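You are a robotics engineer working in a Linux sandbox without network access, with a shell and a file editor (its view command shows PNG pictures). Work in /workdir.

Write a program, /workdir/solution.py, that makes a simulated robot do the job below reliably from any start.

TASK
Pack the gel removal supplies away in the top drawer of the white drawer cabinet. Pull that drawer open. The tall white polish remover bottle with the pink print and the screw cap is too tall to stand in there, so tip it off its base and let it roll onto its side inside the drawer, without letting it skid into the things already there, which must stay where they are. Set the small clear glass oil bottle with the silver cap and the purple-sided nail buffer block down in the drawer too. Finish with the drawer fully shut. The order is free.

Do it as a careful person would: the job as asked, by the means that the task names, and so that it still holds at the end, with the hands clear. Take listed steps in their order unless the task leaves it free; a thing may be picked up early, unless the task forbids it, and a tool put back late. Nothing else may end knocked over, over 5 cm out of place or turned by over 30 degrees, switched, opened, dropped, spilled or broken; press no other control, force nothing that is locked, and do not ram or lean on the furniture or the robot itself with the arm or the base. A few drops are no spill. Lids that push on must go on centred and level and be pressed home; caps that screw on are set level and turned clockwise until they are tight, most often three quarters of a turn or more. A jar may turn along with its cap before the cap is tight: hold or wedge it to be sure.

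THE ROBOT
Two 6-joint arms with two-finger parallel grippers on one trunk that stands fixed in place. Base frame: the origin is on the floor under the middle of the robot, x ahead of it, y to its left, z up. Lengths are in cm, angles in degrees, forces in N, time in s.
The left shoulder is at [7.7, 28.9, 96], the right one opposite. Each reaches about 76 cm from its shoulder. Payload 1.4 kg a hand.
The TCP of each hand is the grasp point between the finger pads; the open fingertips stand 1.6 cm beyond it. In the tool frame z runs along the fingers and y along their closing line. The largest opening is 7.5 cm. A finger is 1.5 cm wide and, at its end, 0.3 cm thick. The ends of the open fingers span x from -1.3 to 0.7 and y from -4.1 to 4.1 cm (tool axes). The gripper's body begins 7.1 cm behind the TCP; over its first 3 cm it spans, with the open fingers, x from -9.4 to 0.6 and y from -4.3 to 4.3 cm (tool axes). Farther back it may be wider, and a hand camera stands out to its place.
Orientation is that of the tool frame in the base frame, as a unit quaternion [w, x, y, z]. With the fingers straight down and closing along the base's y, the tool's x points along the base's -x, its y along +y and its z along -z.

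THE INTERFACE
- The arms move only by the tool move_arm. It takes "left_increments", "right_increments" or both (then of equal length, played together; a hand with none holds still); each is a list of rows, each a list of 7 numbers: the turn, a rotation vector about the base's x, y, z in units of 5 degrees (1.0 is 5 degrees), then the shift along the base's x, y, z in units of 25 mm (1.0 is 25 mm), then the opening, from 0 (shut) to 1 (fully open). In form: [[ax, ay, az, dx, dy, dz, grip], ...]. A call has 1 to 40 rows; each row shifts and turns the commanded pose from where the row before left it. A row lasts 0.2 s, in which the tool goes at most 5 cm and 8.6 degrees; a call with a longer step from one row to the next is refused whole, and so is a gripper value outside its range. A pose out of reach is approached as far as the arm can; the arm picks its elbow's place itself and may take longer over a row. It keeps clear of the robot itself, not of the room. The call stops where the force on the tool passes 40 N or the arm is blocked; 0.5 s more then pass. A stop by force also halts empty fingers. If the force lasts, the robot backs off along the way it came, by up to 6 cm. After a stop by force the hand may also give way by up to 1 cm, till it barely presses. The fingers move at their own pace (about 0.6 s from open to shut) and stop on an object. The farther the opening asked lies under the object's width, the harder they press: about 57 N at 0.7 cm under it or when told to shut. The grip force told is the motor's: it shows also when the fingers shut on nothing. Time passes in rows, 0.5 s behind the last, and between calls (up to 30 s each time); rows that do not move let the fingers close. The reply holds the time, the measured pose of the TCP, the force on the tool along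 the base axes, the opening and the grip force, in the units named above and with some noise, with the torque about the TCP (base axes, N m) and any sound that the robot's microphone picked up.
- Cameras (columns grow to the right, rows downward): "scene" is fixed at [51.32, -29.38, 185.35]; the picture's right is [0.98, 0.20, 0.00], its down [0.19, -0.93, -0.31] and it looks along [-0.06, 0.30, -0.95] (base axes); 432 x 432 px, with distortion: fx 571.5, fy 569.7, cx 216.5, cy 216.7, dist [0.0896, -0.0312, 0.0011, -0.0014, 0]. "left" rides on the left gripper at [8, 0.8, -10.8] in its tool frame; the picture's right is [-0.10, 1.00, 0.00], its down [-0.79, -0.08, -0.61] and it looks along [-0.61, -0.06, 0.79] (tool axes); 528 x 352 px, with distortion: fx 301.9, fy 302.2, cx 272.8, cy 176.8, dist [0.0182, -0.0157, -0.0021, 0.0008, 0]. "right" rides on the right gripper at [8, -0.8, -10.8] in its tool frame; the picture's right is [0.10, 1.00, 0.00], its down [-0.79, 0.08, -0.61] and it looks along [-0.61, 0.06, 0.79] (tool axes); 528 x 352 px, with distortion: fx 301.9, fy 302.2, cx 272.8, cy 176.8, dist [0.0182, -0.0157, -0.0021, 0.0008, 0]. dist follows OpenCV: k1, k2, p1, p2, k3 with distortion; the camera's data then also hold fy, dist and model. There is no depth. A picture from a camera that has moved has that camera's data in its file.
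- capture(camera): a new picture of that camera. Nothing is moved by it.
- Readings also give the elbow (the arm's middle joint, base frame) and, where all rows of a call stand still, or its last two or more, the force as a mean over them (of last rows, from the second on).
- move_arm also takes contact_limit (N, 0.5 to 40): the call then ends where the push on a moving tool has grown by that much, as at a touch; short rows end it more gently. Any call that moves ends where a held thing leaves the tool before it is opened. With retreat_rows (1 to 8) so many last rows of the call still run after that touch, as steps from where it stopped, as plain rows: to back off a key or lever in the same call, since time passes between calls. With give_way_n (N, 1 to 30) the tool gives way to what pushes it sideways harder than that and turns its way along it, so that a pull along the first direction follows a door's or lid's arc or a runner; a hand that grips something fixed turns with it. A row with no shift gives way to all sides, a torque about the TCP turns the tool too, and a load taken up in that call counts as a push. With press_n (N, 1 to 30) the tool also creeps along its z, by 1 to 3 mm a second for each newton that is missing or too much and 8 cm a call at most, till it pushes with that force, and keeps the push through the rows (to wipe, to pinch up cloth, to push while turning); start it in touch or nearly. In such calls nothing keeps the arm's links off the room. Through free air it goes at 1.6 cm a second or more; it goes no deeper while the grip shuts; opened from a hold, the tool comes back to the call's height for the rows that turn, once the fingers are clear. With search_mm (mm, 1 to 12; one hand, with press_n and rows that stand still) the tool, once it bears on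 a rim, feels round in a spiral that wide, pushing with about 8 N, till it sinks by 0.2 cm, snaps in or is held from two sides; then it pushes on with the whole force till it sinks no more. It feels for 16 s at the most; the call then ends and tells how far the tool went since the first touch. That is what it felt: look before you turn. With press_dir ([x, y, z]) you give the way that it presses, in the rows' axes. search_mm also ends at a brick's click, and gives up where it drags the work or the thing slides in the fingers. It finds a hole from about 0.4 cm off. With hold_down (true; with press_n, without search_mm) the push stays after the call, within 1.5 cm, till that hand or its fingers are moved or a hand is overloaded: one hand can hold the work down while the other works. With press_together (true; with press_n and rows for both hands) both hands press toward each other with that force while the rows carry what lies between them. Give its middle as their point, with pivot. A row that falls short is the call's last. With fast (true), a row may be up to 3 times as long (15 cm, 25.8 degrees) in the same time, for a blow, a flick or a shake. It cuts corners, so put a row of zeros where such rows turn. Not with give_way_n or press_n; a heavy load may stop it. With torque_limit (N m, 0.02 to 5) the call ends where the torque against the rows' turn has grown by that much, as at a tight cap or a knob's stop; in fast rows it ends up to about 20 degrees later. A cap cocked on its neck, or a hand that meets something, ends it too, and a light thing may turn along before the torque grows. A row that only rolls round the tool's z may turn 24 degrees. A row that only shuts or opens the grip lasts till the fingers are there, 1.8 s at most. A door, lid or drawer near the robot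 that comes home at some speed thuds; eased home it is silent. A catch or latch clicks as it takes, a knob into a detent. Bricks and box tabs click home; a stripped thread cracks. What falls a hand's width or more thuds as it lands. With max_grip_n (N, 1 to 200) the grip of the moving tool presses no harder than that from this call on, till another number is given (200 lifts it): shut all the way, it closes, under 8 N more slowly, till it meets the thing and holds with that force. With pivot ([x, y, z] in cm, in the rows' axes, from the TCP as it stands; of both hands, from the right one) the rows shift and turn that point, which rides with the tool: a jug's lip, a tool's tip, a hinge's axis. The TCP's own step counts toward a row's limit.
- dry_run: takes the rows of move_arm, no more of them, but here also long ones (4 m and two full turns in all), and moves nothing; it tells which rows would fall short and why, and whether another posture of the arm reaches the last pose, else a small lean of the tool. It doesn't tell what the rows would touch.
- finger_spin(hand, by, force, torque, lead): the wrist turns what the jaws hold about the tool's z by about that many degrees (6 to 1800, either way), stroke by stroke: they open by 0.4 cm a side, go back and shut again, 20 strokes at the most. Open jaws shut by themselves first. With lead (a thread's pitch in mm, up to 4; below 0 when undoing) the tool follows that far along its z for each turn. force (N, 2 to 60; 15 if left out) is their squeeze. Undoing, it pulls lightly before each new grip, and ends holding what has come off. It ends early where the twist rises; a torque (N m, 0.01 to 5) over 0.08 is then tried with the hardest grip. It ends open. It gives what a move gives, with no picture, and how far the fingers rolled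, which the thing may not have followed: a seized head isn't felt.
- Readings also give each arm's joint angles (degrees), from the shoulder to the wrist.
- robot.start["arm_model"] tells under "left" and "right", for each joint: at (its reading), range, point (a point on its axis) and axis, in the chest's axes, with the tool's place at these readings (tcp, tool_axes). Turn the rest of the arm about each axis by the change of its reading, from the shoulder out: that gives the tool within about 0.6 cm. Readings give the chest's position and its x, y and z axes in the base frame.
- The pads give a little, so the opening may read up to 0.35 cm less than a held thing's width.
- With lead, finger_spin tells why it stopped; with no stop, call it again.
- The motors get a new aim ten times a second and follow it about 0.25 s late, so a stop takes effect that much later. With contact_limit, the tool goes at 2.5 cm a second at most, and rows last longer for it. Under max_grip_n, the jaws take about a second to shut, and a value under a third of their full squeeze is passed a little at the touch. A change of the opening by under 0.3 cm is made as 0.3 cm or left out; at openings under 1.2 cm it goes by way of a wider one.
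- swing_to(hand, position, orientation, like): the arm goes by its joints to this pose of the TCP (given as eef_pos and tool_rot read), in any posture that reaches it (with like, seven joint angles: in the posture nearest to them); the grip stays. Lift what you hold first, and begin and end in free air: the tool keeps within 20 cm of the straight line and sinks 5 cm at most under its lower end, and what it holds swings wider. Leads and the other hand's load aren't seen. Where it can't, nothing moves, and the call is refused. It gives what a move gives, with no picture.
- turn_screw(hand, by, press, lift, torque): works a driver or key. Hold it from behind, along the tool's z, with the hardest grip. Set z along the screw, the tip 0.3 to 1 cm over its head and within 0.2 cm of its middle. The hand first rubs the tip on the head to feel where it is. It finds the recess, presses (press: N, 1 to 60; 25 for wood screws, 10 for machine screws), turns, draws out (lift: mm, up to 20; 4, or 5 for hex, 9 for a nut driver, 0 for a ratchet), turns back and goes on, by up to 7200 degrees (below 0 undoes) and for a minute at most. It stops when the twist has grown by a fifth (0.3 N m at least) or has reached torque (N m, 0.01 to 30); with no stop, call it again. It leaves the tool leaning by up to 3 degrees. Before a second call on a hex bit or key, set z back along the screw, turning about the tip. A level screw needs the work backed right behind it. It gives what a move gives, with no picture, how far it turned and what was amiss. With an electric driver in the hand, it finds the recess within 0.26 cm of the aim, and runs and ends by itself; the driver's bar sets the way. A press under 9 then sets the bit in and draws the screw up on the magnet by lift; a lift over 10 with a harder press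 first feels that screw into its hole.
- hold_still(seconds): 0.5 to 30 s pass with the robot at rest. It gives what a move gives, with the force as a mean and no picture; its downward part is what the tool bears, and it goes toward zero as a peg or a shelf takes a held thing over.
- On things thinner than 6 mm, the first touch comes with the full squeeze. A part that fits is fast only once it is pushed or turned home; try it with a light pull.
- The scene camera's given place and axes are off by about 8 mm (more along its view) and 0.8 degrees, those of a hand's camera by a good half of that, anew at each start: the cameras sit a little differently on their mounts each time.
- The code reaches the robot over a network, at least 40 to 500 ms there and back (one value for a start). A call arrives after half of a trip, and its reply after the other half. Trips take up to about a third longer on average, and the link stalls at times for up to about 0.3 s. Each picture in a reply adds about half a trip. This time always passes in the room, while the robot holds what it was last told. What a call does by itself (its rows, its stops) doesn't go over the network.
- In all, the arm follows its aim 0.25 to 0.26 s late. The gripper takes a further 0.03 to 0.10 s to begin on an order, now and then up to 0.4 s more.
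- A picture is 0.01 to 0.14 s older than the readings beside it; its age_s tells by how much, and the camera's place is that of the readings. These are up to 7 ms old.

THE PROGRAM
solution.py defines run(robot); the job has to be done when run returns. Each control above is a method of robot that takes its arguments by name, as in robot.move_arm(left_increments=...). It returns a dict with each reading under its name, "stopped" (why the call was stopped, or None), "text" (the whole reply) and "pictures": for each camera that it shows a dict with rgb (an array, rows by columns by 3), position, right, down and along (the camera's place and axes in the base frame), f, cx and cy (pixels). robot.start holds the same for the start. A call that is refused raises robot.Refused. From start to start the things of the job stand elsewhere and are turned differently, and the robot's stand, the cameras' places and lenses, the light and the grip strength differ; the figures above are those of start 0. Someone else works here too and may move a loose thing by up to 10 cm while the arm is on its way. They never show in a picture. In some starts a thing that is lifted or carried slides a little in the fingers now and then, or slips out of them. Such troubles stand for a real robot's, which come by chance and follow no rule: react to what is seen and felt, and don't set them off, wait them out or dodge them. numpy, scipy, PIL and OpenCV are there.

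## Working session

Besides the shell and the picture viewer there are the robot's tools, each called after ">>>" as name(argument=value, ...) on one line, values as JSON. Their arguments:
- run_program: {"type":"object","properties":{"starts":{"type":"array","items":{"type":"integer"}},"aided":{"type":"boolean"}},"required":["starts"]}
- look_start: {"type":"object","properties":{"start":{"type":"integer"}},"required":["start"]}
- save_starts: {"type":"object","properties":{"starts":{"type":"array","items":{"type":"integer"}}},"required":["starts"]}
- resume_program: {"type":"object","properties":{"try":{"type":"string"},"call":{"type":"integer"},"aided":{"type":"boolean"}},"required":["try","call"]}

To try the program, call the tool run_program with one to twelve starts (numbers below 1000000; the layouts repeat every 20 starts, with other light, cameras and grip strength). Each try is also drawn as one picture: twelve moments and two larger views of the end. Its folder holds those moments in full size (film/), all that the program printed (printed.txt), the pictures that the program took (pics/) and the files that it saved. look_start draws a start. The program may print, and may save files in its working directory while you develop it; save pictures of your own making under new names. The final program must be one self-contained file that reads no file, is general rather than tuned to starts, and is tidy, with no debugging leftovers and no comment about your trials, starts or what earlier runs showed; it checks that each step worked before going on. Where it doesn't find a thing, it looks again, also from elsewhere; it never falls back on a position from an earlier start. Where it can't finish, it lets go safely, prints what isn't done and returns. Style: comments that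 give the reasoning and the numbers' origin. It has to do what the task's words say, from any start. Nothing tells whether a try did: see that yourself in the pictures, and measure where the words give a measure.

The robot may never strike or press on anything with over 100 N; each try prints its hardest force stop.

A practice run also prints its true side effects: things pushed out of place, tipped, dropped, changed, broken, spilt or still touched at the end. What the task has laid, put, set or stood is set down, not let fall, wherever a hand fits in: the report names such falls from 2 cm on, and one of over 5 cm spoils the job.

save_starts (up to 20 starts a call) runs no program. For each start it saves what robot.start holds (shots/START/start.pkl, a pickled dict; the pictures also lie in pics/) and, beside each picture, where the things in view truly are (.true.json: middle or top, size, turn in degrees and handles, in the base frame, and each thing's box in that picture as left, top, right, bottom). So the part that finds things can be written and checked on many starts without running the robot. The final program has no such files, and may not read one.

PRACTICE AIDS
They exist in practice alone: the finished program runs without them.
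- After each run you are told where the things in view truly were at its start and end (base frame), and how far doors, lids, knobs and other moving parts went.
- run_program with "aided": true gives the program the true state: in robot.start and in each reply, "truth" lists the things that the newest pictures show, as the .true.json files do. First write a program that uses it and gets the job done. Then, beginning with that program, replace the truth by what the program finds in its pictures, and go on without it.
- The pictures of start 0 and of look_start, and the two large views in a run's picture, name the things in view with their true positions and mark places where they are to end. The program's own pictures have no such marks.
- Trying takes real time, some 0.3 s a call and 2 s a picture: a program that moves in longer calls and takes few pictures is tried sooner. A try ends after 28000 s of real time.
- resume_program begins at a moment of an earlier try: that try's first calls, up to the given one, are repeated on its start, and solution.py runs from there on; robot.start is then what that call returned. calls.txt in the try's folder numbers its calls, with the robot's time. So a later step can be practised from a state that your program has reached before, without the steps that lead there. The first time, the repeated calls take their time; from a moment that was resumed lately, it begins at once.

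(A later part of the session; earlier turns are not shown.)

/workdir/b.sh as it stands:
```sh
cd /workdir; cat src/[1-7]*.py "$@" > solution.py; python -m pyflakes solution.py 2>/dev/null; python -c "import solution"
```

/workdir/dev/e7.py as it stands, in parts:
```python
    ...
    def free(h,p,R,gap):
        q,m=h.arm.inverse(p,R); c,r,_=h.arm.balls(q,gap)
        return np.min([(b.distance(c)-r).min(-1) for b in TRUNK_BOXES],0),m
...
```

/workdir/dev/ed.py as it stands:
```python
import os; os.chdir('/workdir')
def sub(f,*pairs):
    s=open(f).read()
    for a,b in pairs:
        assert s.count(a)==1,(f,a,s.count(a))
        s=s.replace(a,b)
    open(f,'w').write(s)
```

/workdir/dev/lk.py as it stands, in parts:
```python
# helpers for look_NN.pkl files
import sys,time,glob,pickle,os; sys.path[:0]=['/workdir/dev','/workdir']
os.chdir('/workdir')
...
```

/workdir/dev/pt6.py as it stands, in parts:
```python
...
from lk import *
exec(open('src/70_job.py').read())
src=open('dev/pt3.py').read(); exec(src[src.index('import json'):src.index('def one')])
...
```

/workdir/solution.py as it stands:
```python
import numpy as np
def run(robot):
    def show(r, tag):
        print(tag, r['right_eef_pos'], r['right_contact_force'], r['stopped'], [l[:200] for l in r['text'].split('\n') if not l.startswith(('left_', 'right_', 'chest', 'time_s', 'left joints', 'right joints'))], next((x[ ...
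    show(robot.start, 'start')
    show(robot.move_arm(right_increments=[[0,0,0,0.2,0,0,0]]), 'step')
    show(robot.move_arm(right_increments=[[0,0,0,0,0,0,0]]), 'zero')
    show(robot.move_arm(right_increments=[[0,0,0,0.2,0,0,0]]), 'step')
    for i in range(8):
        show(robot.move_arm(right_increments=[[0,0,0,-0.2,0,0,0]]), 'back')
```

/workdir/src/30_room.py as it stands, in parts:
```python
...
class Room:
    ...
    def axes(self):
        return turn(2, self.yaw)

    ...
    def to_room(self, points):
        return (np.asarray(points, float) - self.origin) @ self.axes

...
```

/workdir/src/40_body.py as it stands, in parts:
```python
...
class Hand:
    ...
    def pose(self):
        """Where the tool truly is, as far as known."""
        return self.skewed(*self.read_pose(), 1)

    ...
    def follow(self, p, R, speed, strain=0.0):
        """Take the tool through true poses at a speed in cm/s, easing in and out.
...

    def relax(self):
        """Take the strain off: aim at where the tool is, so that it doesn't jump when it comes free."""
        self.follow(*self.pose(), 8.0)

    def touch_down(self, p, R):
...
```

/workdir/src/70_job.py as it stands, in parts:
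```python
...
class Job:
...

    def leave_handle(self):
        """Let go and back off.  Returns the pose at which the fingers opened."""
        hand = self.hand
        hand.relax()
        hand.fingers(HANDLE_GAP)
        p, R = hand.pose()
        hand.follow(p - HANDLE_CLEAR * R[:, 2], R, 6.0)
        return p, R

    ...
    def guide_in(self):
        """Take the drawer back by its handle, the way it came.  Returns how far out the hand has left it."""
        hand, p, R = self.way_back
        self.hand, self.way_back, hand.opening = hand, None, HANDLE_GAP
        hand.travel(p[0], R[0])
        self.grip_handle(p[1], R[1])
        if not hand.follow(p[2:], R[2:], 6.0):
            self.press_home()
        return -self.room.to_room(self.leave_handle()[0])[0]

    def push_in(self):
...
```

```bash
cd /workdir && cp -r src src_bak_058 && python - <<'E'
import sys; sys.path.insert(0,'/workdir/dev')
from ed import sub
sub('src/40_body.py', ('''    def relax(self):
        """Take the strain off: aim at where the tool is, so that it doesn't jump when it comes free."""
        self.follow(*self.pose(), 8.0)
''','''    def relax(self, strain=0.0):
        """Take the strain off, or all but so much, so that the tool doesn't jump when it comes free."""
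        self.follow(*self.pose(), 8.0, strain)
'''))
sub('src/70_job.py', ('''    def leave_handle(self):
        """Let go and back off.  Returns the pose at which the fingers opened."""
        hand = self.hand
        hand.relax()
''','''    def leave_handle(self, strain=0.0):
        """Let go and back off.  Returns the pose at which the fingers opened."""
        hand = self.hand
        hand.relax(strain)
'''),
('''        return -self.room.to_room(self.leave_handle()[0])[0]
''','''        # A push of some 3 N stays on till the fingers are open, lest the arm's spring draw the drawer out again.
        return -self.room.to_room(self.leave_handle(0.8 * self.room.axes[:, 0])[0])[0]
'''))
E
sh b.sh dev/trace.py
```

```text
(no output)
```

>>> run_program(starts=[191,171,174,194,196,195], aided=true)

```text
start 191: the program ran to its end; ended at 573 s after 227 calls; force stops 0; side effects: none; picture: runs/060_start191/film.png
truly, at the start (base frame, cm): top drawer middle [88.5, -28.0, 58.9], slid to 0.0 (shut 0.0, open 41.5); polish remover bottle middle [56.7, 19.3, 82.6], turned -99.0 degrees; cuticle oil bottle middle [53.0, 31.3, 78.6], turned -90.0 degrees; nail buffer middle [45.0, 17.7, 76.6], turned 174.0 degrees; lid middle [56.7, 19.3, 88.7], turned -99.0 degrees; oil brush cap middle [53.0, 31.3, 80.2], turned -90.0 degrees
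truly, at the end (base frame, cm): top drawer middle [88.4, -28.0, 58.9], slid to 0.01 (shut 0.0, open 41.5); cuticle oil bottle middle [100.6, -33.7, 59.1], turned 166.0 degrees
truly, parts that move: top drawer slides from 0 (shut) to 415 (open) mm: 0 at the start, 0 to 367.3 on the way, 0.1 at the end; second drawer slides from 0 (shut) to 415 (open) mm: 0 at the start, 0 to 0 on the way, 0 at the end; third drawer slides from 0 (shut) to 415 (open) mm: 0 at the start, 0 to 0 on the way, 0 at the end; fourth drawer slides from 0 (shut) to 415 (open) mm: 0 at the start, 0 to 0 on the way, 0 at the end; sanding bit turns from 0 (shut) to 360 (open) degrees: 0 at the start, 0 to 0 on the way, 0 at the end
All three things are in the drawer, and it is shut.

start 171: the program ran to its end; ended at 594 s after 225 calls; force stops 0; side effects: none; picture: runs/060_start171/film.png
truly, at the start (base frame, cm): top drawer middle [88.5, -28.0, 58.9], slid to 0.0 (shut 0.0, open 41.5); polish remover bottle middle [56.7, 19.3, 82.6], turned -99.0 degrees; cuticle oil bottle middle [53.0, 31.3, 78.6], turned -90.0 degrees; nail buffer middle [45.0, 17.7, 76.6], turned 174.0 degrees; lid middle [56.7, 19.3, 88.7], turned -99.0 degrees; oil brush cap middle [53.0, 31.3, 80.2], turned -90.0 degrees
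truly, at the end (base frame, cm): top drawer middle [88.5, -28.0, 58.9], slid to 0.0 (shut 0.0, open 41.5); cuticle oil bottle middle [102.4, -32.4, 59.1], turned 179.0 degrees
truly, parts that move: top drawer slides from 0 (shut) to 415 (open) mm: 0 at the start, 0 to 362.6 on the way, 0 at the end; second drawer slides from 0 (shut) to 415 (open) mm: 0 at the start, 0 to 0 on the way, 0 at the end; third drawer slides from 0 (shut) to 415 (open) mm: 0 at the start, 0 to 0 on the way, 0 at the end; fourth drawer slides from 0 (shut) to 415 (open) mm: 0 at the start, 0 to 0 on the way, 0 at the end; sanding bit turns from 0 (shut) to 360 (open) degrees: 0 at the start, 0 to 0 on the way, 0 at the end
All three things are in the drawer, and it is shut.

start 174: the program ran to its end; ended at 353 s after 141 calls; force stops 0; side effects: none; picture: runs/060_start174/film.png
truly, at the start (base frame, cm): top drawer middle [83.5, -8.0, 58.9], slid to 0.0 (shut 0.0, open 41.5); polish remover bottle middle [56.4, 31.3, 82.6], turned 12.0 degrees; cuticle oil bottle middle [48.0, 45.8, 78.6], turned -90.0 degrees; nail buffer middle [40.7, 32.2, 76.6], turned 155.0 degrees; lid middle [56.4, 31.3, 88.7], turned 12.0 degrees; oil brush cap middle [48.0, 45.8, 80.2], turned -90.0 degrees
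truly, at the end (base frame, cm): top drawer middle [83.4, -8.0, 58.9], slid to 0.07 (shut 0.0, open 41.5); polish remover bottle middle [94.1, -1.8, 58.9], turned 68.0 degrees; cuticle oil bottle middle [84.9, 0.5, 59.1], turned -88.0 degrees; nail buffer middle [87.5, -6.8, 57.2], turned 150.0 degrees; lint-free wipe middle [66.9, 36.1, 76.1], its own corners [[64.3, 39.9, 76.1], [63.6, 33.9, 76.2], [69.5, 32.4, 76.1], [70.1, 38.4, 76.2]], 100% lying open; lint-free wipe middle [68.5, 44.8, 76.1], its own corners [[64.7, 47.4, 76.1], [66.2, 41.5, 76.1], [72.2, 42.1, 76.1], [70.8, 48.0, 76.1]], 100% lying open
truly, parts that move: top drawer slides from 0 (shut) to 415 (open) mm: 0 at the start, 0 to 355 on the way, 0.7 at the end; second drawer slides from 0 (shut) to 415 (open) mm: 0 at the start, 0 to 0 on the way, 0 at the end; third drawer slides from 0 (shut) to 415 (open) mm: 0 at the start, 0 to 0 on the way, 0 at the end; fourth drawer slides from 0 (shut) to 415 (open) mm: 0 at the start, 0 to 0 on the way, 0 at the end; sanding bit turns from 0 (shut) to 360 (open) degrees: 0 at the start, 0 to 0 on the way, 0 at the end
All three things are in the drawer, and it is shut.

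start 194: the program ran to its end; ended at 375 s after 146 calls; force stops 0; side effects: none; picture: runs/060_start194/film.png
truly, at the start (base frame, cm): top drawer middle [83.5, -8.0, 58.9], slid to 0.0 (shut 0.0, open 41.5); polish remover bottle middle [56.4, 31.3, 82.6], turned 12.0 degrees; cuticle oil bottle middle [48.0, 45.8, 78.6], turned -90.0 degrees; nail buffer middle [40.7, 32.2, 76.6], turned 155.0 degrees; lid middle [56.4, 31.3, 88.7], turned 12.0 degrees; oil brush cap middle [48.0, 45.8, 80.2], turned -90.0 degrees; desk towel middle [69.9, 24.1, 76.3], its own corners [[64.6, 29.6, 76.1], [64.4, 29.1, 76.3], [64.6, 29.0, 76.5], [65.0, 29.4, 76.6]], 28% lying open; lint-free wipe middle [66.9, 36.1, 76.1], its own corners [[64.3, 39.9, 76.1], [63.6, 33.9, 76.2], [69.5, 32.4, 76.1], [70.1, 38.4, 76.2]], 100% lying open
truly, at the end (base frame, cm): top drawer middle [83.4, -8.0, 58.9], slid to 0.02 (shut 0.0, open 41.5); polish remover bottle middle [94.4, -3.0, 58.9], turned 78.0 degrees; cuticle oil bottle middle [84.5, 0.7, 59.1], turned -104.0 degrees; nail buffer middle [85.8, -6.7, 57.2], turned 151.0 degrees; lint-free wipe middle [66.9, 36.1, 76.1], its own corners [[64.3, 39.9, 76.1], [63.6, 33.9, 76.2], [69.5, 32.4, 76.1], [70.1, 38.4, 76.2]], 100% lying open; lint-free wipe middle [68.5, 44.8, 76.1], its own corners [[64.7, 47.4, 76.1], [66.2, 41.5, 76.1], [72.2, 42.1, 76.1], [70.8, 48.0, 76.1]], 100% lying open
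truly, parts that move: top drawer slides from 0 (shut) to 415 (open) mm: 0 at the start, 0 to 358.2 on the way, 0.2 at the end; second drawer slides from 0 (shut) to 415 (open) mm: 0 at the start, 0 to 0 on the way, 0 at the end; third drawer slides from 0 (shut) to 415 (open) mm: 0 at the start, 0 to 0 on the way, 0 at the end; fourth drawer slides from 0 (shut) to 415 (open) mm: 0 at the start, 0 to 0 on the way, 0 at the end; sanding bit turns from 0 (shut) to 360 (open) degrees: 0 at the start, 0 to 0 on the way, 0 at the end
nail buffer: it doesn't lie as thought
All three things are in the drawer, and it is shut.

start 196: the program ran to its end; ended at 431 s after 172 calls; force stops 0; side effects: none; picture: runs/060_start196/film.png
truly, at the start (base frame, cm): top drawer middle [83.5, -8.0, 58.9], slid to 0.0 (shut 0.0, open 41.5); polish remover bottle middle [52.9, 22.1, 82.6], turned -143.0 degrees; cuticle oil bottle middle [48.0, 35.6, 78.6], turned -90.0 degrees; nail buffer middle [44.4, 27.8, 76.6], turned 87.0 degrees; lid middle [52.9, 22.1, 88.7], turned -143.0 degrees; oil brush cap middle [48.0, 35.6, 80.2], turned -90.0 degrees
truly, at the end (base frame, cm): top drawer middle [83.5, -8.0, 58.9], slid to 0.0 (shut 0.0, open 41.5); nail buffer middle [89.8, -13.8, 57.2], turned -90.0 degrees; lint-free wipe middle [66.9, 36.1, 76.1], its own corners [[64.3, 39.9, 76.1], [63.6, 33.9, 76.2], [69.5, 32.4, 76.1], [70.1, 38.4, 76.2]], 100% lying open; lint-free wipe middle [68.5, 44.8, 76.1], its own corners [[64.7, 47.4, 76.1], [66.2, 41.5, 76.1], [72.2, 42.1, 76.1], [70.8, 48.0, 76.1]], 100% lying open
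truly, parts that move: top drawer slides from 0 (shut) to 415 (open) mm: 0 at the start, 0 to 364 on the way, 0 at the end; second drawer slides from 0 (shut) to 415 (open) mm: 0 at the start, 0 to 0 on the way, 0 at the end; third drawer slides from 0 (shut) to 415 (open) mm: 0 at the start, 0 to 0 on the way, 0 at the end; fourth drawer slides from 0 (shut) to 415 (open) mm: 0 at the start, 0 to 0 on the way, 0 at the end; sanding bit turns from 0 (shut) to 360 (open) degrees: 0 at the start, 0 to 0 on the way, 0 at the end
All three things are in the drawer, and it is shut.

start 195: the program ran to its end; ended at 394 s after 171 calls; force stops 0; side effects: none; picture: runs/060_start195/film.png
truly, at the start (base frame, cm): top drawer middle [68.2, 42.8, 58.9], slid to 0.0 (shut 0.0, open 41.5); polish remover bottle middle [37.6, 64.0, 78.4], turned -92.0 degrees; cuticle oil bottle middle [4.1, 56.7, 78.6], turned -45.0 degrees; nail buffer middle [11.7, 53.1, 76.6], turned 94.0 degrees; desk towel middle [36.3, 55.5, 76.3], its own corners [[28.6, 56.3, 76.1], [28.8, 55.7, 76.3], [29.0, 55.9, 76.5], [29.0, 56.6, 76.6]], 27% lying open; lint-free wipe middle [25.3, 62.2, 76.1], its own corners [[20.8, 63.0, 76.1], [24.5, 58.3, 76.2], [29.7, 61.4, 76.1], [26.0, 66.1, 76.2]], 100% lying open; oil brush cap middle [4.1, 56.7, 80.2], turned -45.0 degrees; sanding bit middle [33.9, 67.1, 77.6], turned to -26.4 degrees (shut 0.0, open 360.0); lid middle [43.7, 63.8, 78.4], turned -92.0 degrees; lint-free wipe middle [20.3, 69.5, 76.1], its own corners [[15.8, 68.7, 76.1], [20.9, 65.5, 76.1], [24.8, 70.2, 76.1], [19.6, 73.4, 76.1]], 100% lying open; handpiece rest middle [39.9, 71.9, 76.9], turned -49.0 degrees; nail drill handpiece middle [39.8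, 71.9, 77.6], turned -51.0 degrees
truly, at the end (base frame, cm): top drawer middle [68.2, 42.8, 58.9], slid to 0.0 (shut 0.0, open 41.5); desk towel middle [36.2, 55.4, 76.3], its own corners [[28.6, 56.2, 76.1], [28.8, 55.7, 76.3], [29.0, 55.8, 76.5], [29.0, 56.6, 76.6]], 27% lying open; lint-free wipe middle [25.3, 62.2, 76.1], its own corners [[20.8, 63.0, 76.1], [24.5, 58.3, 76.2], [29.7, 61.4, 76.1], [26.0, 66.1, 76.2]], 100% lying open; sanding bit middle [33.9, 67.1, 77.6], turned to -26.8 degrees (shut 0.0, open 360.0); handpiece rest middle [39.9, 71.9, 76.9], turned -49.0 degrees; nail drill handpiece middle [39.8, 71.9, 77.6], turned -51.0 degrees; lint-free wipe middle [20.3, 69.5, 76.1], its own corners [[15.8, 68.7, 76.1], [20.9, 65.5, 76.1], [24.8, 70.2, 76.1], [19.6, 73.4, 76.1]], 100% lying open
truly, parts that move: top drawer slides from 0 (shut) to 415 (open) mm: 0 at the start, 0 to 352.9 on the way, 0 at the end; sanding bit turns from 0 (shut) to 360 (open) degrees: -26.4 at the start, -26.8 to -26.4 on the way, -26.8 at the end; second drawer slides from 0 (shut) to 415 (open) mm: 0 at the start, 0 to 0 on the way, 0 at the end; third drawer slides from 0 (shut) to 415 (open) mm: 0 at the start, 0 to 0 on the way, 0 at the end; fourth drawer slides from 0 (shut) to 415 (open) mm: 0 at the start, 0 to 0 on the way, 0 at the end
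All three things are in the drawer, and it is shut.
```

```bash
cd /workdir && for s in 174 194 191 196 195; do echo == $s; grep -A9 "== shutting" runs/060_start$s/log.txt | cut -c1-250; done; python dev/chk.py 060
```

```text
== 174
299 == shutting
321 fingers right (0, 30.0) -> 1.14 at [-35.51  -0.75  61.46] slack [-0.07 -0.05  0.04]
334   SEND right None ['heard: click'] at [-0.62 -0.27 59.44]
334 crept True ['-4.4/18/4.45', '-3.9/13/3.95', '-3.1/17/3.17', '-2.7/11/2.71', '-2.0/14/2.02', '-0.7/4/0.65', '-0.6/4/-0.0!']
335 crept True ['-0.1/13/-0.0']
338 fingers right (3.6,) -> 3.64 at [-0.24 -0.43 60.19] slack [-0.07 -0.05  0.04]
346 look 15 right at [-18.07  -0.34  68.87] z [ 0.47 -0.14 -0.87]
346   seen 0.49 [-0.09 -1.09 -0.17] [0.3  0.19 1.26] pull 0.1 true handle [-0.56 -0.47 60.7 ] 0.07
346 == done shutting cpu 4 pull 0.0 {'pol': (array([30.56,  6.22, 58.95]), np.True_), 'nai': (array([24.09, -0.44, 57.2 ]), False), 'oil': (array([21.16,  6.69, 60.15]), np.False_)}
346 == parking
== 194
326 == shutting
345 fingers right (0, 30.0) -> 1.15 at [-35.75  -0.86  61.35] slack [-0.08 -0.01  0.1 ]
356   SEND right None ['heard: click'] at [-0.13  0.4  60.08]
356 crept True ['-4.4/12/4.55', '-3.6/12/3.79', '-3.0/17/3.16', '-2.4/15/2.64', '-1.8/10/2.06', '-0.1/4/0.12!']
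357 crept True ['-1.4/4/-0.0']
360 fingers right (3.6,) -> 3.63 at [-0.35 -0.17 59.22] slack [-0.08 -0.01  0.1 ]
369 look 17 right at [-15.27  -2.12  72.48] z [ 0.34 -0.01 -0.94]
369   seen 0.50 [-0.48 -0.77 -0.34] [ 0.02  0.13 -0.29] pull -0.0 true handle [-0.43 -0.19 60.7 ] 0.02
369 == done shutting cpu 3 pull 0.0 {'pol': (array([30.78,  4.98, 58.95]), np.True_), 'nai': (array([22.16,  1.35, 57.2 ]), False), 'oil': (array([20.69,  8.51, 60.15]), np.False_)}
369 == parking
== 191
521 == shutting
540 fingers right (0, 30.0) -> 1.09 at [-36.96   0.21  60.45] slack [-0.06 -0.15  0.02]
553   SEND right None ['heard: click'] at [ 0.3   0.25 60.43]
553 crept True ['-4.5/5/4.79', '-3.8/12/4.11', '-3.0/14/3.31', '-2.3/13/2.65', '-1.6/14/1.97', '-0.8/9/1.13', '0.3/17/0.05!']
554 crept True ['0.3/12/-0.0']
558 fingers right (3.6,) -> 3.58 at [ 0.55  0.29 60.83] slack [-0.06 -0.15  0.02]
567 look 21 right at [-13.6    3.29  72.48] z [ 0.28 -0.18 -0.94]
567   seen 0.48 [-0.16 -0.32  0.  ] [-0.08 -0.13 -0.2 ] pull -0.2 true handle [-0.09 -0.5  60.7 ] 0.01
567 == done shutting cpu 3 pull 0.0 {'pol': (array([31.11, 10.36, 58.95]), np.True_), 'nai': (array([24.46, -0.97, 57.2 ]), False), 'oil': (array([31.85, -5.76, 60.15]), np.False_)}
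567 == parking
== 196
385 == shutting
400 fingers right (0, 30.0) -> 1.14 at [-36.52   0.75  61.18] slack [ 0.07  0.11 -0.1 ]
412   SEND right None ['heard: click'] at [ 0.16  0.29 61.25]
412 crept True ['-4.5/10/4.6', '-3.8/13/3.82', '-3.0/12/3.08', '-2.3/12/2.37', '-1.5/10/1.6', '-0.2/4/0.2', '0.2/5/-0.0!']
413 crept True ['0.2/20/-0.0']
416 fingers right (3.6,) -> 3.63 at [ 1.05  0.42 61.57] slack [ 0.07  0.11 -0.1 ]
424 look 17 right at [-14.8   -1.59  72.55] z [ 0.34  0.   -0.94]
424   seen 0.49 [ 0.5  -0.66  0.18] [ 0.02 -0.03 -0.08] pull -0.1 true handle [ 0.43 -0.57 60.7 ] 0.0
424 == done shutting cpu 3 pull 0.0 {'pol': (array([30.66,  7.74, 58.95]), np.True_), 'oil': (array([22.28,  1.59, 60.15]), np.False_), 'nai': (array([26.18, -5.8 , 57.2 ]), False)}
424 == parking
== 195
347 == shutting
365 fingers left (0, 30.0) -> 1.17 at [-36.67  -1.6   61.15] slack [-0.   -0.16  0.05]
377   SEND left None ['heard: click'] at [ 0.22 -0.59 61.46]
377 crept True ['-4.6/8/4.8', '-3.8/8/4.02', '-3.0/8/3.23', '-2.0/8/2.32', '-0.5/3/0.66', '0.2/7/-0.0!']
378 crept True ['0.4/10/-0.0']
381 fingers left (3.6,) -> 3.63 at [ 1.09 -0.55 61.64] slack [-0.   -0.16  0.05]
388 look 19 left at [-18.63   0.11  69.45] z [ 0.24  0.43 -0.87]
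388   seen 0.51 [-0.04 -1.27  0.35] [ 0.41 -0.5  -0.36] pull -0.2 true handle [ 0.38  0.49 60.7 ] 0.0
388 == done shutting cpu 3 pull 0.0 {'pol': (array([32.05, -4.11, 58.95]), np.True_), 'oil': (array([24.94,  6.62, 60.15]), np.False_), 'nai': (array([32.43,  4.  , 57.2 ]), False)}
388 == parking
60_start171 moved [0. 0. 0.] pol [32.3  4.4] t90 cut [33.4 -4.4] t0 nai [25.2 -4.4] t0 ang -1
60_start174 moved [0. 0. 0.] pol [30.2  6.2] t90 cut [21.   8.5] t0 nai [23.6  1.2] t0 ang -22
60_start191 moved [0. 0. 0.] pol [30.5 10.3] t90 cut [31.6 -5.7] t0 nai [24.  -1.2] t0 ang -4
60_start194 moved [0. 0. 0.] pol [30.4  5. ] t90 cut [20.5  8.7] t0 nai [21.8  1.3] t0 ang -11
60_start195 moved [0.1 0.1 0.1] pol [31.1 -3.8] t90 cut [22.7  7.8] t0 nai [30.   5.5] t0 ang 21
60_start196 moved [0. 0. 0.] pol [30.2  7.6] t90 cut [22.2  1.5] t0 nai [25.8 -5.8] t0 ang -10
```

```bash
cd /workdir && sh b.sh && awk 'length>120' solution.py | wc -l && tail -8 solution.py && cat src/10_geometry.py src/15_camera.py src/20_arm.py
```

```text
0


def run(robot):
    job = Job(robot)
    job.work()
    job.leave()
    undone = job.undone()
    print("Not done: " + "; ".join(undone) + "." if undone else "All three things are in the drawer, and it is shut.")
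"""Pack the gel removal supplies away in the top drawer of the white cabinet.

1. Find the cabinet in the scene picture, and correct each hand's camera on its front.
2. Find the remover, the oil and the buffer on the desk with the hands' cameras.
3. Draw the top drawer out by its handle and map what lies in it.
4. Stand the remover on the drawer's free floor, let go, and push it over by its cap,
   so that it falls away from the contents.
5. Set the oil and the buffer down on free floor.  What one arm can't bring
   there is handed to the other by way of the desk.
6. Ease the drawer home by its handle, and park both arms.

Each step is checked by sight or by feel, and the next one is chosen from what was seen (Job.next_step).
"""

import collections
import copy
import itertools

import cv2
import numpy as np
from scipy.spatial.transform import Rotation

# --------------------------------------------------------------------------
# Geometry.  Lengths are in cm and angles in degrees throughout.
# --------------------------------------------------------------------------

UP = np.array([0.0, 0.0, 1.0])
HANDS = ("left", "right")


def unit(v):
    v = np.asarray(v, float)
    return v / np.linalg.norm(v, axis=-1, keepdims=True)


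def turn(axis, angle):
    """Rotation matrices about the axis 0, 1 or 2 (x, y, z); angle may be an array."""
    a = np.radians(np.asarray(angle, float))
    i, j = (axis + 1) % 3, (axis + 2) % 3
    R = np.zeros(a.shape + (3, 3))
    R[..., axis, axis] = 1
    R[..., i, i] = R[..., j, j] = np.cos(a)
    R[..., j, i] = np.sin(a)
    R[..., i, j] = -np.sin(a)
    return R


def from_rotvec(v):
    return Rotation.from_rotvec(np.array(v, float), degrees=True).as_matrix()


def to_rotvec(R):
    return Rotation.from_matrix(R).as_rotvec(degrees=True)


def apply(R, v):
    """R @ v over stacks of matrices and vectors."""
    return (R @ np.asarray(v, float)[..., None])[..., 0]


def heading(angle):
    a = np.radians(angle)
    return np.stack([np.cos(a), np.sin(a), np.zeros_like(a)], -1)


def bearing(v):
    return np.degrees(np.arctan2(v[..., 1], v[..., 0]))


def wrap(angle, period=360.0):
    return (angle + period / 2) % period - period / 2


def leaning(tilt, towards, roll=0.0):
    """Tool whose fingers point down, swung by tilt towards a compass bearing.

    Without roll the fingers close along a level line and the camera trails.
    """
    return turn(2, towards) @ turn(1, 180.0 - np.asarray(tilt, float)) @ turn(2, roll)


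def grid(*axes):
    """All combinations of the given values, as one flat array per axis."""
    return [g.ravel() for g in np.meshgrid(*[np.asarray(a, float) for a in axes], indexing="ij")]


class View:
    """A picture with its camera: where points show, and what pixels look at."""

    def __init__(self, picture):
        self.rgb = np.asarray(picture["rgb"])
        self.eye = np.array(picture["position"], float)
        self.axes = Rotation.from_matrix(np.c_[picture["right"], picture["down"], picture["along"]]).as_matrix()
        self.focal = np.array([picture["f"], picture.get("fy", picture["f"])], float)
        self.middle = np.array([picture["cx"], picture["cy"]], float)
        self.dist = np.array(picture.get("dist", np.zeros(5)), float)
        self.clear = np.ones(self.rgb.shape[:2], bool)      # False where the own fingers hide the room

    def moved(self, R, about, shift=0.0):
        """The same picture, had the camera been turned about a point and shifted."""
        view = copy.copy(self)
        view.eye, view.axes = about + R @ (self.eye - about) + shift, R @ self.axes
        return view

    def project(self, points):
        """Pixels of points; those behind the camera or far to its side land well outside the picture."""
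        local = (np.asarray(points, float) - self.eye) @ self.axes
        x, y = np.moveaxis(np.clip(local[..., :2] / np.maximum(local[..., 2:], 1e-3), -1.3, 1.3), -1, 0)
        k1, k2, p1, p2, k3 = self.dist
        r2 = np.minimum(x * x + y * y, 1.5)
        gain = 1 + r2 * (k1 + r2 * (k2 + r2 * k3))
        bent = [x * gain + 2 * p1 * x * y + p2 * (r2 + 2 * x * x), y * gain + p1 * (r2 + 2 * y * y) + 2 * p2 * x * y]
        return np.stack(bent, -1) * self.focal + self.middle

    def at_height(self, pixels, z):
        """Where the pixels' rays come down to a height."""
        pixels = np.asarray(pixels, float)
        flat = ((pixels - self.middle) / self.focal).reshape(-1, 1, 2)
        flat = cv2.undistortPoints(flat, np.eye(3), self.dist).reshape(pixels.shape)
        ray = np.concatenate([flat, np.ones_like(flat[..., :1])], -1) @ self.axes.T
        return self.eye + ray * (z - self.eye[2]) / np.minimum(ray[..., 2:], -1e-3)

    def sample(self, image, pixels):
        """Interpolated values of an image at pixels, 0 outside."""
        flat = np.asarray(pixels, np.float32).reshape(-1, 2)
        rows = np.concatenate([flat, np.zeros((1024 - len(flat) % 1024, 2), np.float32)]).reshape(-1, 1024, 2)
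        values = cv2.remap(image, rows, None, cv2.INTER_LINEAR).reshape((-1,) + image.shape[2:])
        return values[:len(flat)].reshape(np.shape(pixels)[:-1] + image.shape[2:])

    def shows(self, pixels):
        return self.sample(self.clear.astype(np.float32), pixels) > 0.99

    def hide(self, points, margin):
        """Mark a convex body's outline, widened by so many pixels, as not showing the room."""
        mask = np.zeros(self.clear.shape, np.uint8)
        hull = cv2.convexHull(self.project(points).round().astype(np.int32))
        cv2.fillConvexPoly(mask, hull, 1)
        cv2.polylines(mask, [hull], True, 1, 2 * margin + 1)
        self.clear = self.clear & (mask == 0)


# --------------------------------------------------------------------------
# The arms.  Link lengths are those of robot.start["arm_model"].
# --------------------------------------------------------------------------

SHOULDER_Z = 96.0
SHOULDER_OUT = 2.0                          # from the first joint's axis to the second's
UPPER_ARM = 26.4
FOREARM = np.hypot(24.5, 6.0)
FOREARM_KINK = np.degrees(np.arctan2(6.0, 24.5))
WRIST_LINK = 7.4
WRIST_TO_TCP = np.array([4.4, 0.0, 16.63])  # tool axes
FLANGE = turn(1, 90.0)                      # the tool's axes with the arm pointing ahead

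# Joints as used here: bearing, shoulder, elbow, wrist pitch, wrist swing, roll.
# They stay 2 degrees or more inside their ranges.  The elbow stays bent, which leaves 0.8 cm of reach
# in hand: a straight arm can't be steered along its length, and reads forces far too high.
LEAST_BEND = 20.0
JOINT_LOW = np.array([-140.0, -86.0, FOREARM_KINK + LEAST_BEND, -86.0, -86.0, -116.0])
JOINT_HIGH = np.array([140.0, 116.0, 173.0, 86.0, 86.0, 116.0])

# A finger's corners in the tool's frame: x, z and how thick it is there.
FINGER = [(-1.3, 1.6, 0.3), (0.7, 1.6, 0.3), (0.7, -5.2, 2.6), (0.7, -7.1, 2.6), (-9.4, -5.2, 2.6), (-9.4, -7.1, 2.6)]


def finger_bodies(gap):
    """The corners of the two fingers and of the palm (tool frame)."""
    fingers = [[(x, s * (gap / 2 + y), z) for x, z, thick in FINGER for y in (0, thick)] for s in (-1, 1)]
    return [np.array(f) for f in fingers] + [np.stack(grid((-9.4, 0.6), (-6.5, 6.5), (-6.7, -8.0)), -1)]


class Arm:
    """Closed-form kinematics of one arm, over stacks of poses (base frame)."""

    def __init__(self, start, hand):
        self.hand = hand
        self.side = 1.0 if hand == "left" else -1.0
        foot = np.add(start["arm_model"][hand]["point"][0], start["chest position"])
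        self.foot = np.array([foot[0], foot[1], SHOULDER_Z])

    def forward(self, q):
        """TCP, tool axes, and the points shoulder, elbow, wrist pitch axis, wrist."""
        q = np.asarray(q, float)
        out = heading(q[..., 0])

        def link(length, from_vertical):
            a = np.radians(from_vertical)[..., None]
            return length * (np.sin(a) * out + np.cos(a) * UP)

        pitch = q[..., 1] + q[..., 2] + q[..., 3]
        shoulder = self.foot + SHOULDER_OUT * out
        elbow = shoulder + link(UPPER_ARM, q[..., 1])
        knuckle = elbow + link(FOREARM, q[..., 1] + q[..., 2] - FOREARM_KINK)
        wrist = knuckle + link(WRIST_LINK, pitch)
        R = turn(2, q[..., 0]) @ turn(1, pitch - 90) @ turn(2, q[..., 4]) @ turn(0, q[..., 5]) @ FLANGE
        return wrist + R @ WRIST_TO_TCP, R, (shoulder, elbow, knuckle, wrist)

    def inverse(self, p, R):
        """The joints that come nearest to a pose, and how many degrees they have to spare (0: out of reach)."""
        wrist = p - R @ WRIST_TO_TCP - self.foot
        way = bearing(wrist)
        M = turn(2, -way) @ R @ FLANGE.T
        swing = np.degrees(np.arcsin(np.clip(M[..., 1, 0], -1, 1)))
        droop = np.arctan2(-M[..., 2, 0], M[..., 0, 0])
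        roll = np.degrees(np.arctan2(-M[..., 1, 2], M[..., 1, 1]))
        x = np.hypot(wrist[..., 0], wrist[..., 1]) - SHOULDER_OUT - WRIST_LINK * np.cos(droop)
        z = wrist[..., 2] + WRIST_LINK * np.sin(droop)
        cosine = (x * x + z * z - UPPER_ARM ** 2 - FOREARM ** 2) / (2 * UPPER_ARM * FOREARM)
        bend = np.arccos(np.clip(cosine, -1, np.cos(np.radians(LEAST_BEND))))
        lift = np.degrees(np.arctan2(x, z) - np.arctan2(FOREARM * np.sin(bend), UPPER_ARM + FOREARM * np.cos(bend)))
        elbow = np.degrees(bend) + FOREARM_KINK
        pitch = wrap(np.degrees(droop) + 90 - lift - elbow)
        q = np.clip(np.stack(np.broadcast_arrays(way, lift, elbow, pitch, swing, roll), -1), JOINT_LOW, JOINT_HIGH)
        return q, np.minimum(q - JOINT_LOW, JOINT_HIGH - q).min(-1).round(6)

    def balls(self, q, gap):
        """The arm as balls: centres, radii, and how many of the first ones are fingertips.

        The hand's measures are those of the data sheet and of its outline in the cameras.
        """
        p, R, (shoulder, elbow, knuckle, wrist) = self.forward(q)
        tips, hand = [], []
        for s in (-1, 1):
            y = s * gap / 2
            tips += [(x, y + s * 0.2, 1.3, 0.3) for x in (-1.0, 0.4)]
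            tips += [(x, y + s * 0.35, 0.0, 0.4) for x in (-2.2, -1.0, 0.3)]
            hand += [(x, y + s * 0.6, -2.0, 0.7) for x in (-3.7, -1.9, 0.0)]
            hand += [(x, y + s * 0.9, -4.3, 1.0) for x in (-6.0, -3.2, -0.3)]
            hand += [(x, y + s * 1.2, -6.4, 1.4) for x in (-8.3, -5.6, -3.0, -0.6)]
        hand += [(x, y, -8.7, 1.6) for x in (-7.9, -4.4, -0.9) for y in (-3.0, 0.0, 3.0)]
        hand += [(-4.4, 0.0, z, 3.1) for z in (-11.5, -14.5, -17.5)]
        hand += [(x, 0.0, -12.0, 0.7) for x in (0.5, 2.0, 3.5, 5.0, 6.5)]      # the camera's stalk
        hand += [(8.7, 0.8 * self.side, -11.7, 1.9)]                            # the camera
        local = np.array(tips + hand)
        centres = [p[..., None, :] + local[:, :3] @ np.swapaxes(R, -1, -2)]
        radii = list(local[:, 3])
        motor = np.cross(unit(wrist - knuckle), np.cross(UP, heading(np.asarray(q)[..., 0])))
        links = [(wrist + 6.8 * motor, 4.3), (knuckle + 3.0 * motor, 4.0)]
        links += [(knuckle + f * (elbow - knuckle), 4.2) for f in np.linspace(0, 1, 6)]
        links += [(elbow + f * (shoulder - elbow), 4.2) for f in (0.2, 0.4)]
        centres += [c[..., None, :] for c, _ in links]
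        radii += [r for _, r in links]
        return np.concatenate(centres, -2), np.array(radii), len(tips)
```

```bash
cd /workdir && cat src/30_room.py src/52_furniture.py
```

```text
# --------------------------------------------------------------------------
# The furniture, in the room's frame: the origin is on the floor under the
# middle of the shut top drawer's handle, u runs into the cabinet, v to its
# left.  The measures were taken from pictures of the furniture; where it
# stands is found anew in every run.
# --------------------------------------------------------------------------

HANDLE_Z = 60.7
FRONT_U = 4.3               # the cabinet's front, behind the handle's bar
CABINET_HALF = 18.0
CABINET_Z = 67.9
GAP_TOP_Z = 65.9            # the dark gap over the top drawer; five more drawers follow
GAP_PITCH = 10.6
GAP_HALF = 15.65            # the gaps beside the drawers
INSIDE_U = 6.0              # the inside of the shut drawer begins here
INSIDE_LENGTH = 44.0
INSIDE_HALF = 14.0
CATCH = 2.0                 # the drawer's catch holds over this much of its way
DRAWER_Z = 56.55
DRAWER_RIM_Z = 64.0
DESK_Z = 76.0
DESK_U = -28.0              # the desk's front edge
DESK_V = 22.8               # its edge beside the cabinet
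WALL_V = -56.0

# The robot's plate, shoulders, pedestal and mast (base frame: x, y and z ranges), as dry_run bounds them.
TRUNK = [(-6, 16.3, -42.5, 42.5, 79.6, 90), (1, 14, 24.5, 35.5, 90, 99), (1, 14, -35.5, -24.5, 90, 99),
         (0, 10, -6.5, 6.5, 0, 80), (-5, 1, -3, 3, 90, 150)]


class Box:
    """An upright box, turned by yaw about the vertical (base frame)."""

    def __init__(self, centre, size, yaw=0.0):
        self.centre = np.array(centre, float)
        self.half = np.array(size, float) / 2
        self.yaw = float(yaw)

    def distance(self, points):
        """Signed distance of points from the box."""
        d = np.abs((points - self.centre) @ turn(2, self.yaw)) - self.half
        return np.sqrt((np.maximum(d, 0) ** 2).sum(-1)) + np.minimum(d.max(-1), 0)

    def corners(self):
        return self.centre + (np.stack(grid(*[(-1, 1)] * 3), -1) * self.half) @ turn(2, self.yaw).T


TRUNK_BOXES = [Box(np.add(t[0::2], t[1::2]) / 2, np.subtract(t[1::2], t[0::2])) for t in TRUNK]


class UnknownRoom:
    """Till the furniture is found, the hands stay about as high as they start."""

    def supports(self):
        return [Box((0, 0, 0), (400, 400, 2 * 90))]

    def obstacles(self, without=()):
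        return TRUNK_BOXES


class Room:
    """Where the furniture stands, how far the drawer is out, and what lies about."""

    def __init__(self, origin, yaw):
        self.origin = np.array([origin[0], origin[1], 0.0])
        self.yaw = float(yaw)
        self.pull = 0.0
        self.things = {}        # the things to pack, by name
        self.missing = {}       # those that have to be looked for, with where they last were, if anywhere
        self.contents = []      # boxes round what was in the drawer already
        self.leeway = 0.0       # how far the hand may nudge one of the things to pack, to get at another

    @property
    def axes(self):
        return turn(2, self.yaw)

    def to_base(self, points):
        return np.asarray(points, float) @ self.axes.T + self.origin

    def to_room(self, points):
        return (np.asarray(points, float) - self.origin) @ self.axes

    def box(self, *ranges):
        low, high = np.array(ranges[0::2], float), np.array(ranges[1::2], float)
        return Box(self.to_base((low + high) / 2), high - low, self.yaw)

    def supports(self):
        """What things stand on.  Fingertips have to come close to these."""
        return [self.box(DESK_U, 60, DESK_V, 160, 0, DESK_Z),
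                self.box(1, 60, DESK_V + 3, 160, 0, DESK_Z + 2.5),      # towel, wipes and drill lie back there
                self.box(INSIDE_U - self.pull, 10, -INSIDE_HALF, INSIDE_HALF, 55.5, DRAWER_Z)]

    def drop(self, points):
        """How far points lie over what is under them: a support, or else the floor."""
        ground = [np.where(b.distance(points * (1, 1, 0) + b.centre * UP) < 0, b.centre[2] + b.half[2], 0.0)
                  for b in self.supports()]
        return points[..., 2] - np.max(ground, 0)

    def drawer_parts(self):
        front = FRONT_U - self.pull
        return [self.box(front, INSIDE_U - self.pull, -GAP_HALF, GAP_HALF, 55.5, GAP_TOP_Z),
                self.box(front - 4.4, front, -6.3, 6.3, HANDLE_Z - 0.6, HANDLE_Z + 0.8),
                self.box(front, 10, INSIDE_HALF, INSIDE_HALF + 0.6, 55.5, DRAWER_RIM_Z),
                self.box(front, 10, -INSIDE_HALF - 0.6, -INSIDE_HALF, 55.5, DRAWER_RIM_Z)]

    def fixtures(self):
        return [self.box(FRONT_U, 55, -CABINET_HALF, CABINET_HALF, 0, CABINET_Z),
                self.box(FRONT_U + 2.5, 55, -CABINET_HALF, CABINET_HALF, 0, CABINET_Z + 4),  # with its towels
                self.box(-0.6, FRONT_U, -6.3, 6.3, 0, HANDLE_Z - GAP_PITCH + 1),             # the lower handles
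                self.box(-200, 200, WALL_V - 10, WALL_V, 0, 250), *TRUNK_BOXES]

    def obstacles(self, without=()):
        """All but the supports.  without may name things, and "drawer" for all that moves with it."""
        boxes = self.fixtures() + [t.box(self.leeway) for name, t in self.things.items()
                                   if name not in without and not ("drawer" in without and self.in_drawer(t.centre))]
        # What is missing may stand anywhere on the desk.
        boxes += [self.box(DESK_U, 60, DESK_V, 160, 0, DESK_Z + max(SIZE[name])) for name in self.missing]
        return boxes if "drawer" in without else boxes + self.drawer_parts() + self.contents

    def in_drawer(self, point):
        u, v, z = self.to_room(point)
        return abs(v) < INSIDE_HALF and 0 < u + self.pull - INSIDE_U < INSIDE_LENGTH and DRAWER_Z - 2 < z < GAP_TOP_Z

    def slide(self, pull):
        """The drawer has moved, with all that is in it."""
        for body in self.contents + [t for t in self.things.values() if self.in_drawer(t.centre)]:
            body.centre += (self.pull - pull) * self.axes[:, 0]
        self.pull = pull

    def footing(self):
        """Spots where a thing may rest: on the desk, and on the open drawer's floor clear of its contents."""
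        desk = grid(np.arange(DESK_U, 25, 0.8), np.arange(DESK_V, 78, 0.8), [DESK_Z])
        floor = grid(np.arange(INSIDE_U - self.pull + 1, FRONT_U + 2, 0.8), np.arange(-12.8, 13, 0.8), [DRAWER_Z])
        feet = self.to_base(np.c_[desk, floor].T)
        for box in self.contents:
            feet = feet[box.distance(feet) > 0.5]
        return feet

    def lose(self, name, near=None):
        self.things.pop(name, None)
        self.missing[name] = near

    def note(self, thing):
        """Enter a thing as found, resting on the desk or the drawer's floor."""
        ground = DESK_Z if thing.centre[2] > DESK_Z - 4 else DRAWER_Z
        self.things[thing.name] = Thing(thing.name, [*thing.centre[:2], ground + thing.height / 2], thing.axes)
        self.missing.pop(thing.name, None)


# --------------------------------------------------------------------------
# The things to pack.  A thing's own z runs from its base to its top.
# --------------------------------------------------------------------------

REMOVER, OIL, BUFFER = "polish remover bottle", "oil bottle", "nail buffer"
SIZE = {REMOVER: (4.8, 4.8, 13.6), OIL: (3.5, 3.5, 7.2), BUFFER: (3.6, 2.7, 1.3)}
SYMMETRY = {REMOVER: 1, OIL: 90, BUFFER: 180}       # standing, it looks the same after so many degrees


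class Thing:
    """One of the three things: the middle of its bounding box and its own axes (base frame)."""

    def __init__(self, name, centre, axes):
        self.name = name
        self.size = np.array(SIZE[name])
        self.centre = np.array(centre, float)
        self.axes = np.array(axes, float)

    @property
    def lying(self):
        return self.name != BUFFER and self.axes[2, 2] < 0.7

    @property
    def height(self):
        return self.size[np.abs(self.axes[2]).argmax()]

    def box(self, shrunk=0.0):
        standing = np.abs(self.axes[2]).argmax()
        a, b = [i for i in range(3) if i != standing]
        return Box(self.centre, self.size[[a, b, standing]] - 2 * shrunk, bearing(self.axes[:, a]))

    def balls(self):
        """Centres (base frame) and radii of balls that cover the thing."""
        radius = np.hypot(*self.size[:2]) / 2 if self.name != REMOVER else self.size[0] / 2 + 0.3
        reach = max(self.size[2] / 2 - radius / 2, 0)
        along = np.linspace(-reach, reach, 1 + int(2 * reach / radius))
        return self.centre + along[:, None] * self.axes[:, 2], np.full(len(along), radius)


# --------------------------------------------------------------------------
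# Finding the furniture (models in the room's frame).
# --------------------------------------------------------------------------

OUT, LEFT = np.array([-1.0, 0.0, 0.0]), np.array([0.0, 1.0, 0.0])


def level(u0, u1, v0, v1, z):
    """The corners of a level rectangle."""
    return [(u0, v0, z), (u1, v0, z), (u1, v1, z), (u0, v1, z)]


def add_bar(model, z):
    """A handle's bowed bar.  Its chrome shows edges about 0.4 cm from its middle."""
    ring = 0.38 * heading(np.arange(22.5, 360, 45))[:, [1, 2, 0]]
    model.loft([ring + (u, v, z) for u, v in ((0.7, -4.3), (0.0, -1.5), (0.0, 1.5), (0.7, 4.3))], [None] * 5)


def cabinet_model(gaps, low):
    """The cabinet from its towel down to a height, with so many of the gaps over its drawers."""
    model = Model(2.0)
    if gaps < 2:
        # Few edges need the colours' help.  The whole front does better without, for it is seen from
        # low down, where the towel looks pale and would pull the fit off.
        model.face(level(7.5, 48, -7.5, 15.5, CABINET_Z + 2), "teal")
        model.face(level(FRONT_U + 0.5, 40, -17, -10.5, CABINET_Z), "white")
        model.face(level(FRONT_U, 6.0, -17, 17, CABINET_Z), "white")
        model.face(np.c_[[FRONT_U] * 4, (17.5, -17.5, -17.5, 17.5), (low, low, CABINET_Z, CABINET_Z)], "white")
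    model.line((FRONT_U, -CABINET_HALF, CABINET_Z), (FRONT_U, CABINET_HALF, CABINET_Z), OUT, UP)
    for z in GAP_TOP_Z - GAP_PITCH * np.arange(gaps):
        model.line((FRONT_U, -GAP_HALF, z), (FRONT_U, GAP_HALF, z), OUT)
    for z in HANDLE_Z - GAP_PITCH * np.arange(1, gaps - 1):
        add_bar(model, z)
    for side in (-1, 1):
        corner = np.array([FRONT_U, side * CABINET_HALF, CABINET_Z])
        model.line(corner, corner - 30 * OUT, side * LEFT, UP)
        model.line(corner, (FRONT_U, corner[1], low), side * LEFT, OUT)
        if gaps > 1:
            model.line((FRONT_U, side * GAP_HALF, GAP_TOP_Z), (FRONT_U, side * GAP_HALF, low), OUT)
    return model


def drawer_model(shut):
    """The top drawer's handle; and its front, where that stands out."""
    model = Model(1.0)
    add_bar(model, HANDLE_Z)
    if not shut:
        rings = [level(FRONT_U, INSIDE_U - 0.1, -15.5, 15.5, z) for z in (55.5, GAP_TOP_Z - 0.1)]
        model.loft(rings, [None, None, "white"])
    return model


def find_room(sight):
    """The room's frame from a wide picture, good to about 3 cm; and the score."""
    model = cabinet_model(0, 30.0)
    model.face(level(DESK_U, 20, DESK_V, 50, DESK_Z), "neutral")
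    model.line((DESK_U, DESK_V, DESK_Z), (DESK_U, 70, DESK_Z), OUT, UP)
    model.line((DESK_U, DESK_V, DESK_Z), (30, DESK_V, DESK_Z), -LEFT, UP)
    # Wherever the cabinet stands, its towel covers the middle of the teal in the picture.
    teal = (sight.maps["teal", 0] > 0.8).astype(np.uint8)
    rows, columns = np.nonzero(cv2.erode(teal, np.ones((15, 15), np.uint8)))
    if not len(rows):
        return None, 0.0
    middle = sight.view.at_height([np.median(columns), np.median(rows)], CABINET_Z + 2) * [1, 1, 0]
    u, v, yaw = grid(range(8, 41, 3), range(-6, 16, 3), range(-100, 101, 8))        # it faces the robot, more or less
    seeds = np.c_[middle - apply(turn(2, yaw), np.c_[u, v, 0 * u]), yaw]
    (x, y, _, yaw), value = search(lambda x, blur: sight.score(model, x[:, :3], turn(2, x[:, 3]), blur, unseen=0.7),
                                   seeds, (2.5, 2.5, 1.5, 4.0), 6.0)
    return Room((x, y), yaw), value


class Seen:
    """How the cabinet shows against where it is thought to be: turned about one of its points, and shifted.

    The point is sought within reach, the roll about the line of sight within rolls, and the drawer at pulls.
    """

    def __init__(self, view, room, about, reach, rolls=(0,), pulls=None, tilt=1.0):
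        pulls = [room.pull] if pulls is None else pulls
        shut = max(pulls) < 5
        sight, about = Sight(view, furniture=True), room.to_base(about)
        cabinet = cabinet_model(5, 20.0) if shut else cabinet_model(1, GAP_TOP_Z)
        drawer = drawer_model(shut)

        def score(x, blur):
            R = from_rotvec(x[:, 3:6] @ view.axes.T)
            origin, axes = about + x[:, :3] @ view.axes.T + R @ (room.origin - about), R @ room.axes
            share = 0.2 if shut else 0.5
            return ((1 - share) * sight.score(cabinet, origin, axes, blur, unseen=0.2)
                    + share * sight.score(drawer, origin - x[:, 6:] * axes[:, :, 0], axes, blur))

        step = 4.0 * np.linalg.norm(about - view.eye) / view.focal[0]       # four pixels
        across = np.arange(-reach, reach + step, step)
        seeds = np.stack(grid(across, across, np.array([-0.4, 0, 0.4]) * reach, [0], [0], rolls, pulls), -1)
        spread = (step, step, 0.2 * reach + 0.2, tilt, tilt, 0.7 * tilt, 0.5 if len(pulls) > 1 else 1e-3)
        x, self.score = search(score, seeds, spread, 3.0)
        self.about, self.shift, self.pull = about, view.axes @ x[:3], x[6]
        self.turn = from_rotvec(view.axes @ x[3:6])

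    def undo(self, point):
        """Where a point that goes with the camera lies, if the cabinet stands as thought."""
        return self.about + (point - self.about - self.shift) @ self.turn

    def righted(self, view):
        """The picture with its camera put where the cabinet says it was."""
        return view.moved(self.turn.T, self.about + self.shift, -self.shift)
```

```bash
cd /workdir && grep -c "truth\|pickle\|_log\|open(" solution.py; grep -n "open(" solution.py; md5sum solution.py; cp solution.py dev/final_061.py
```

```text
0
603127dcd16176478f6bc1b2d07db6f8  solution.py
```

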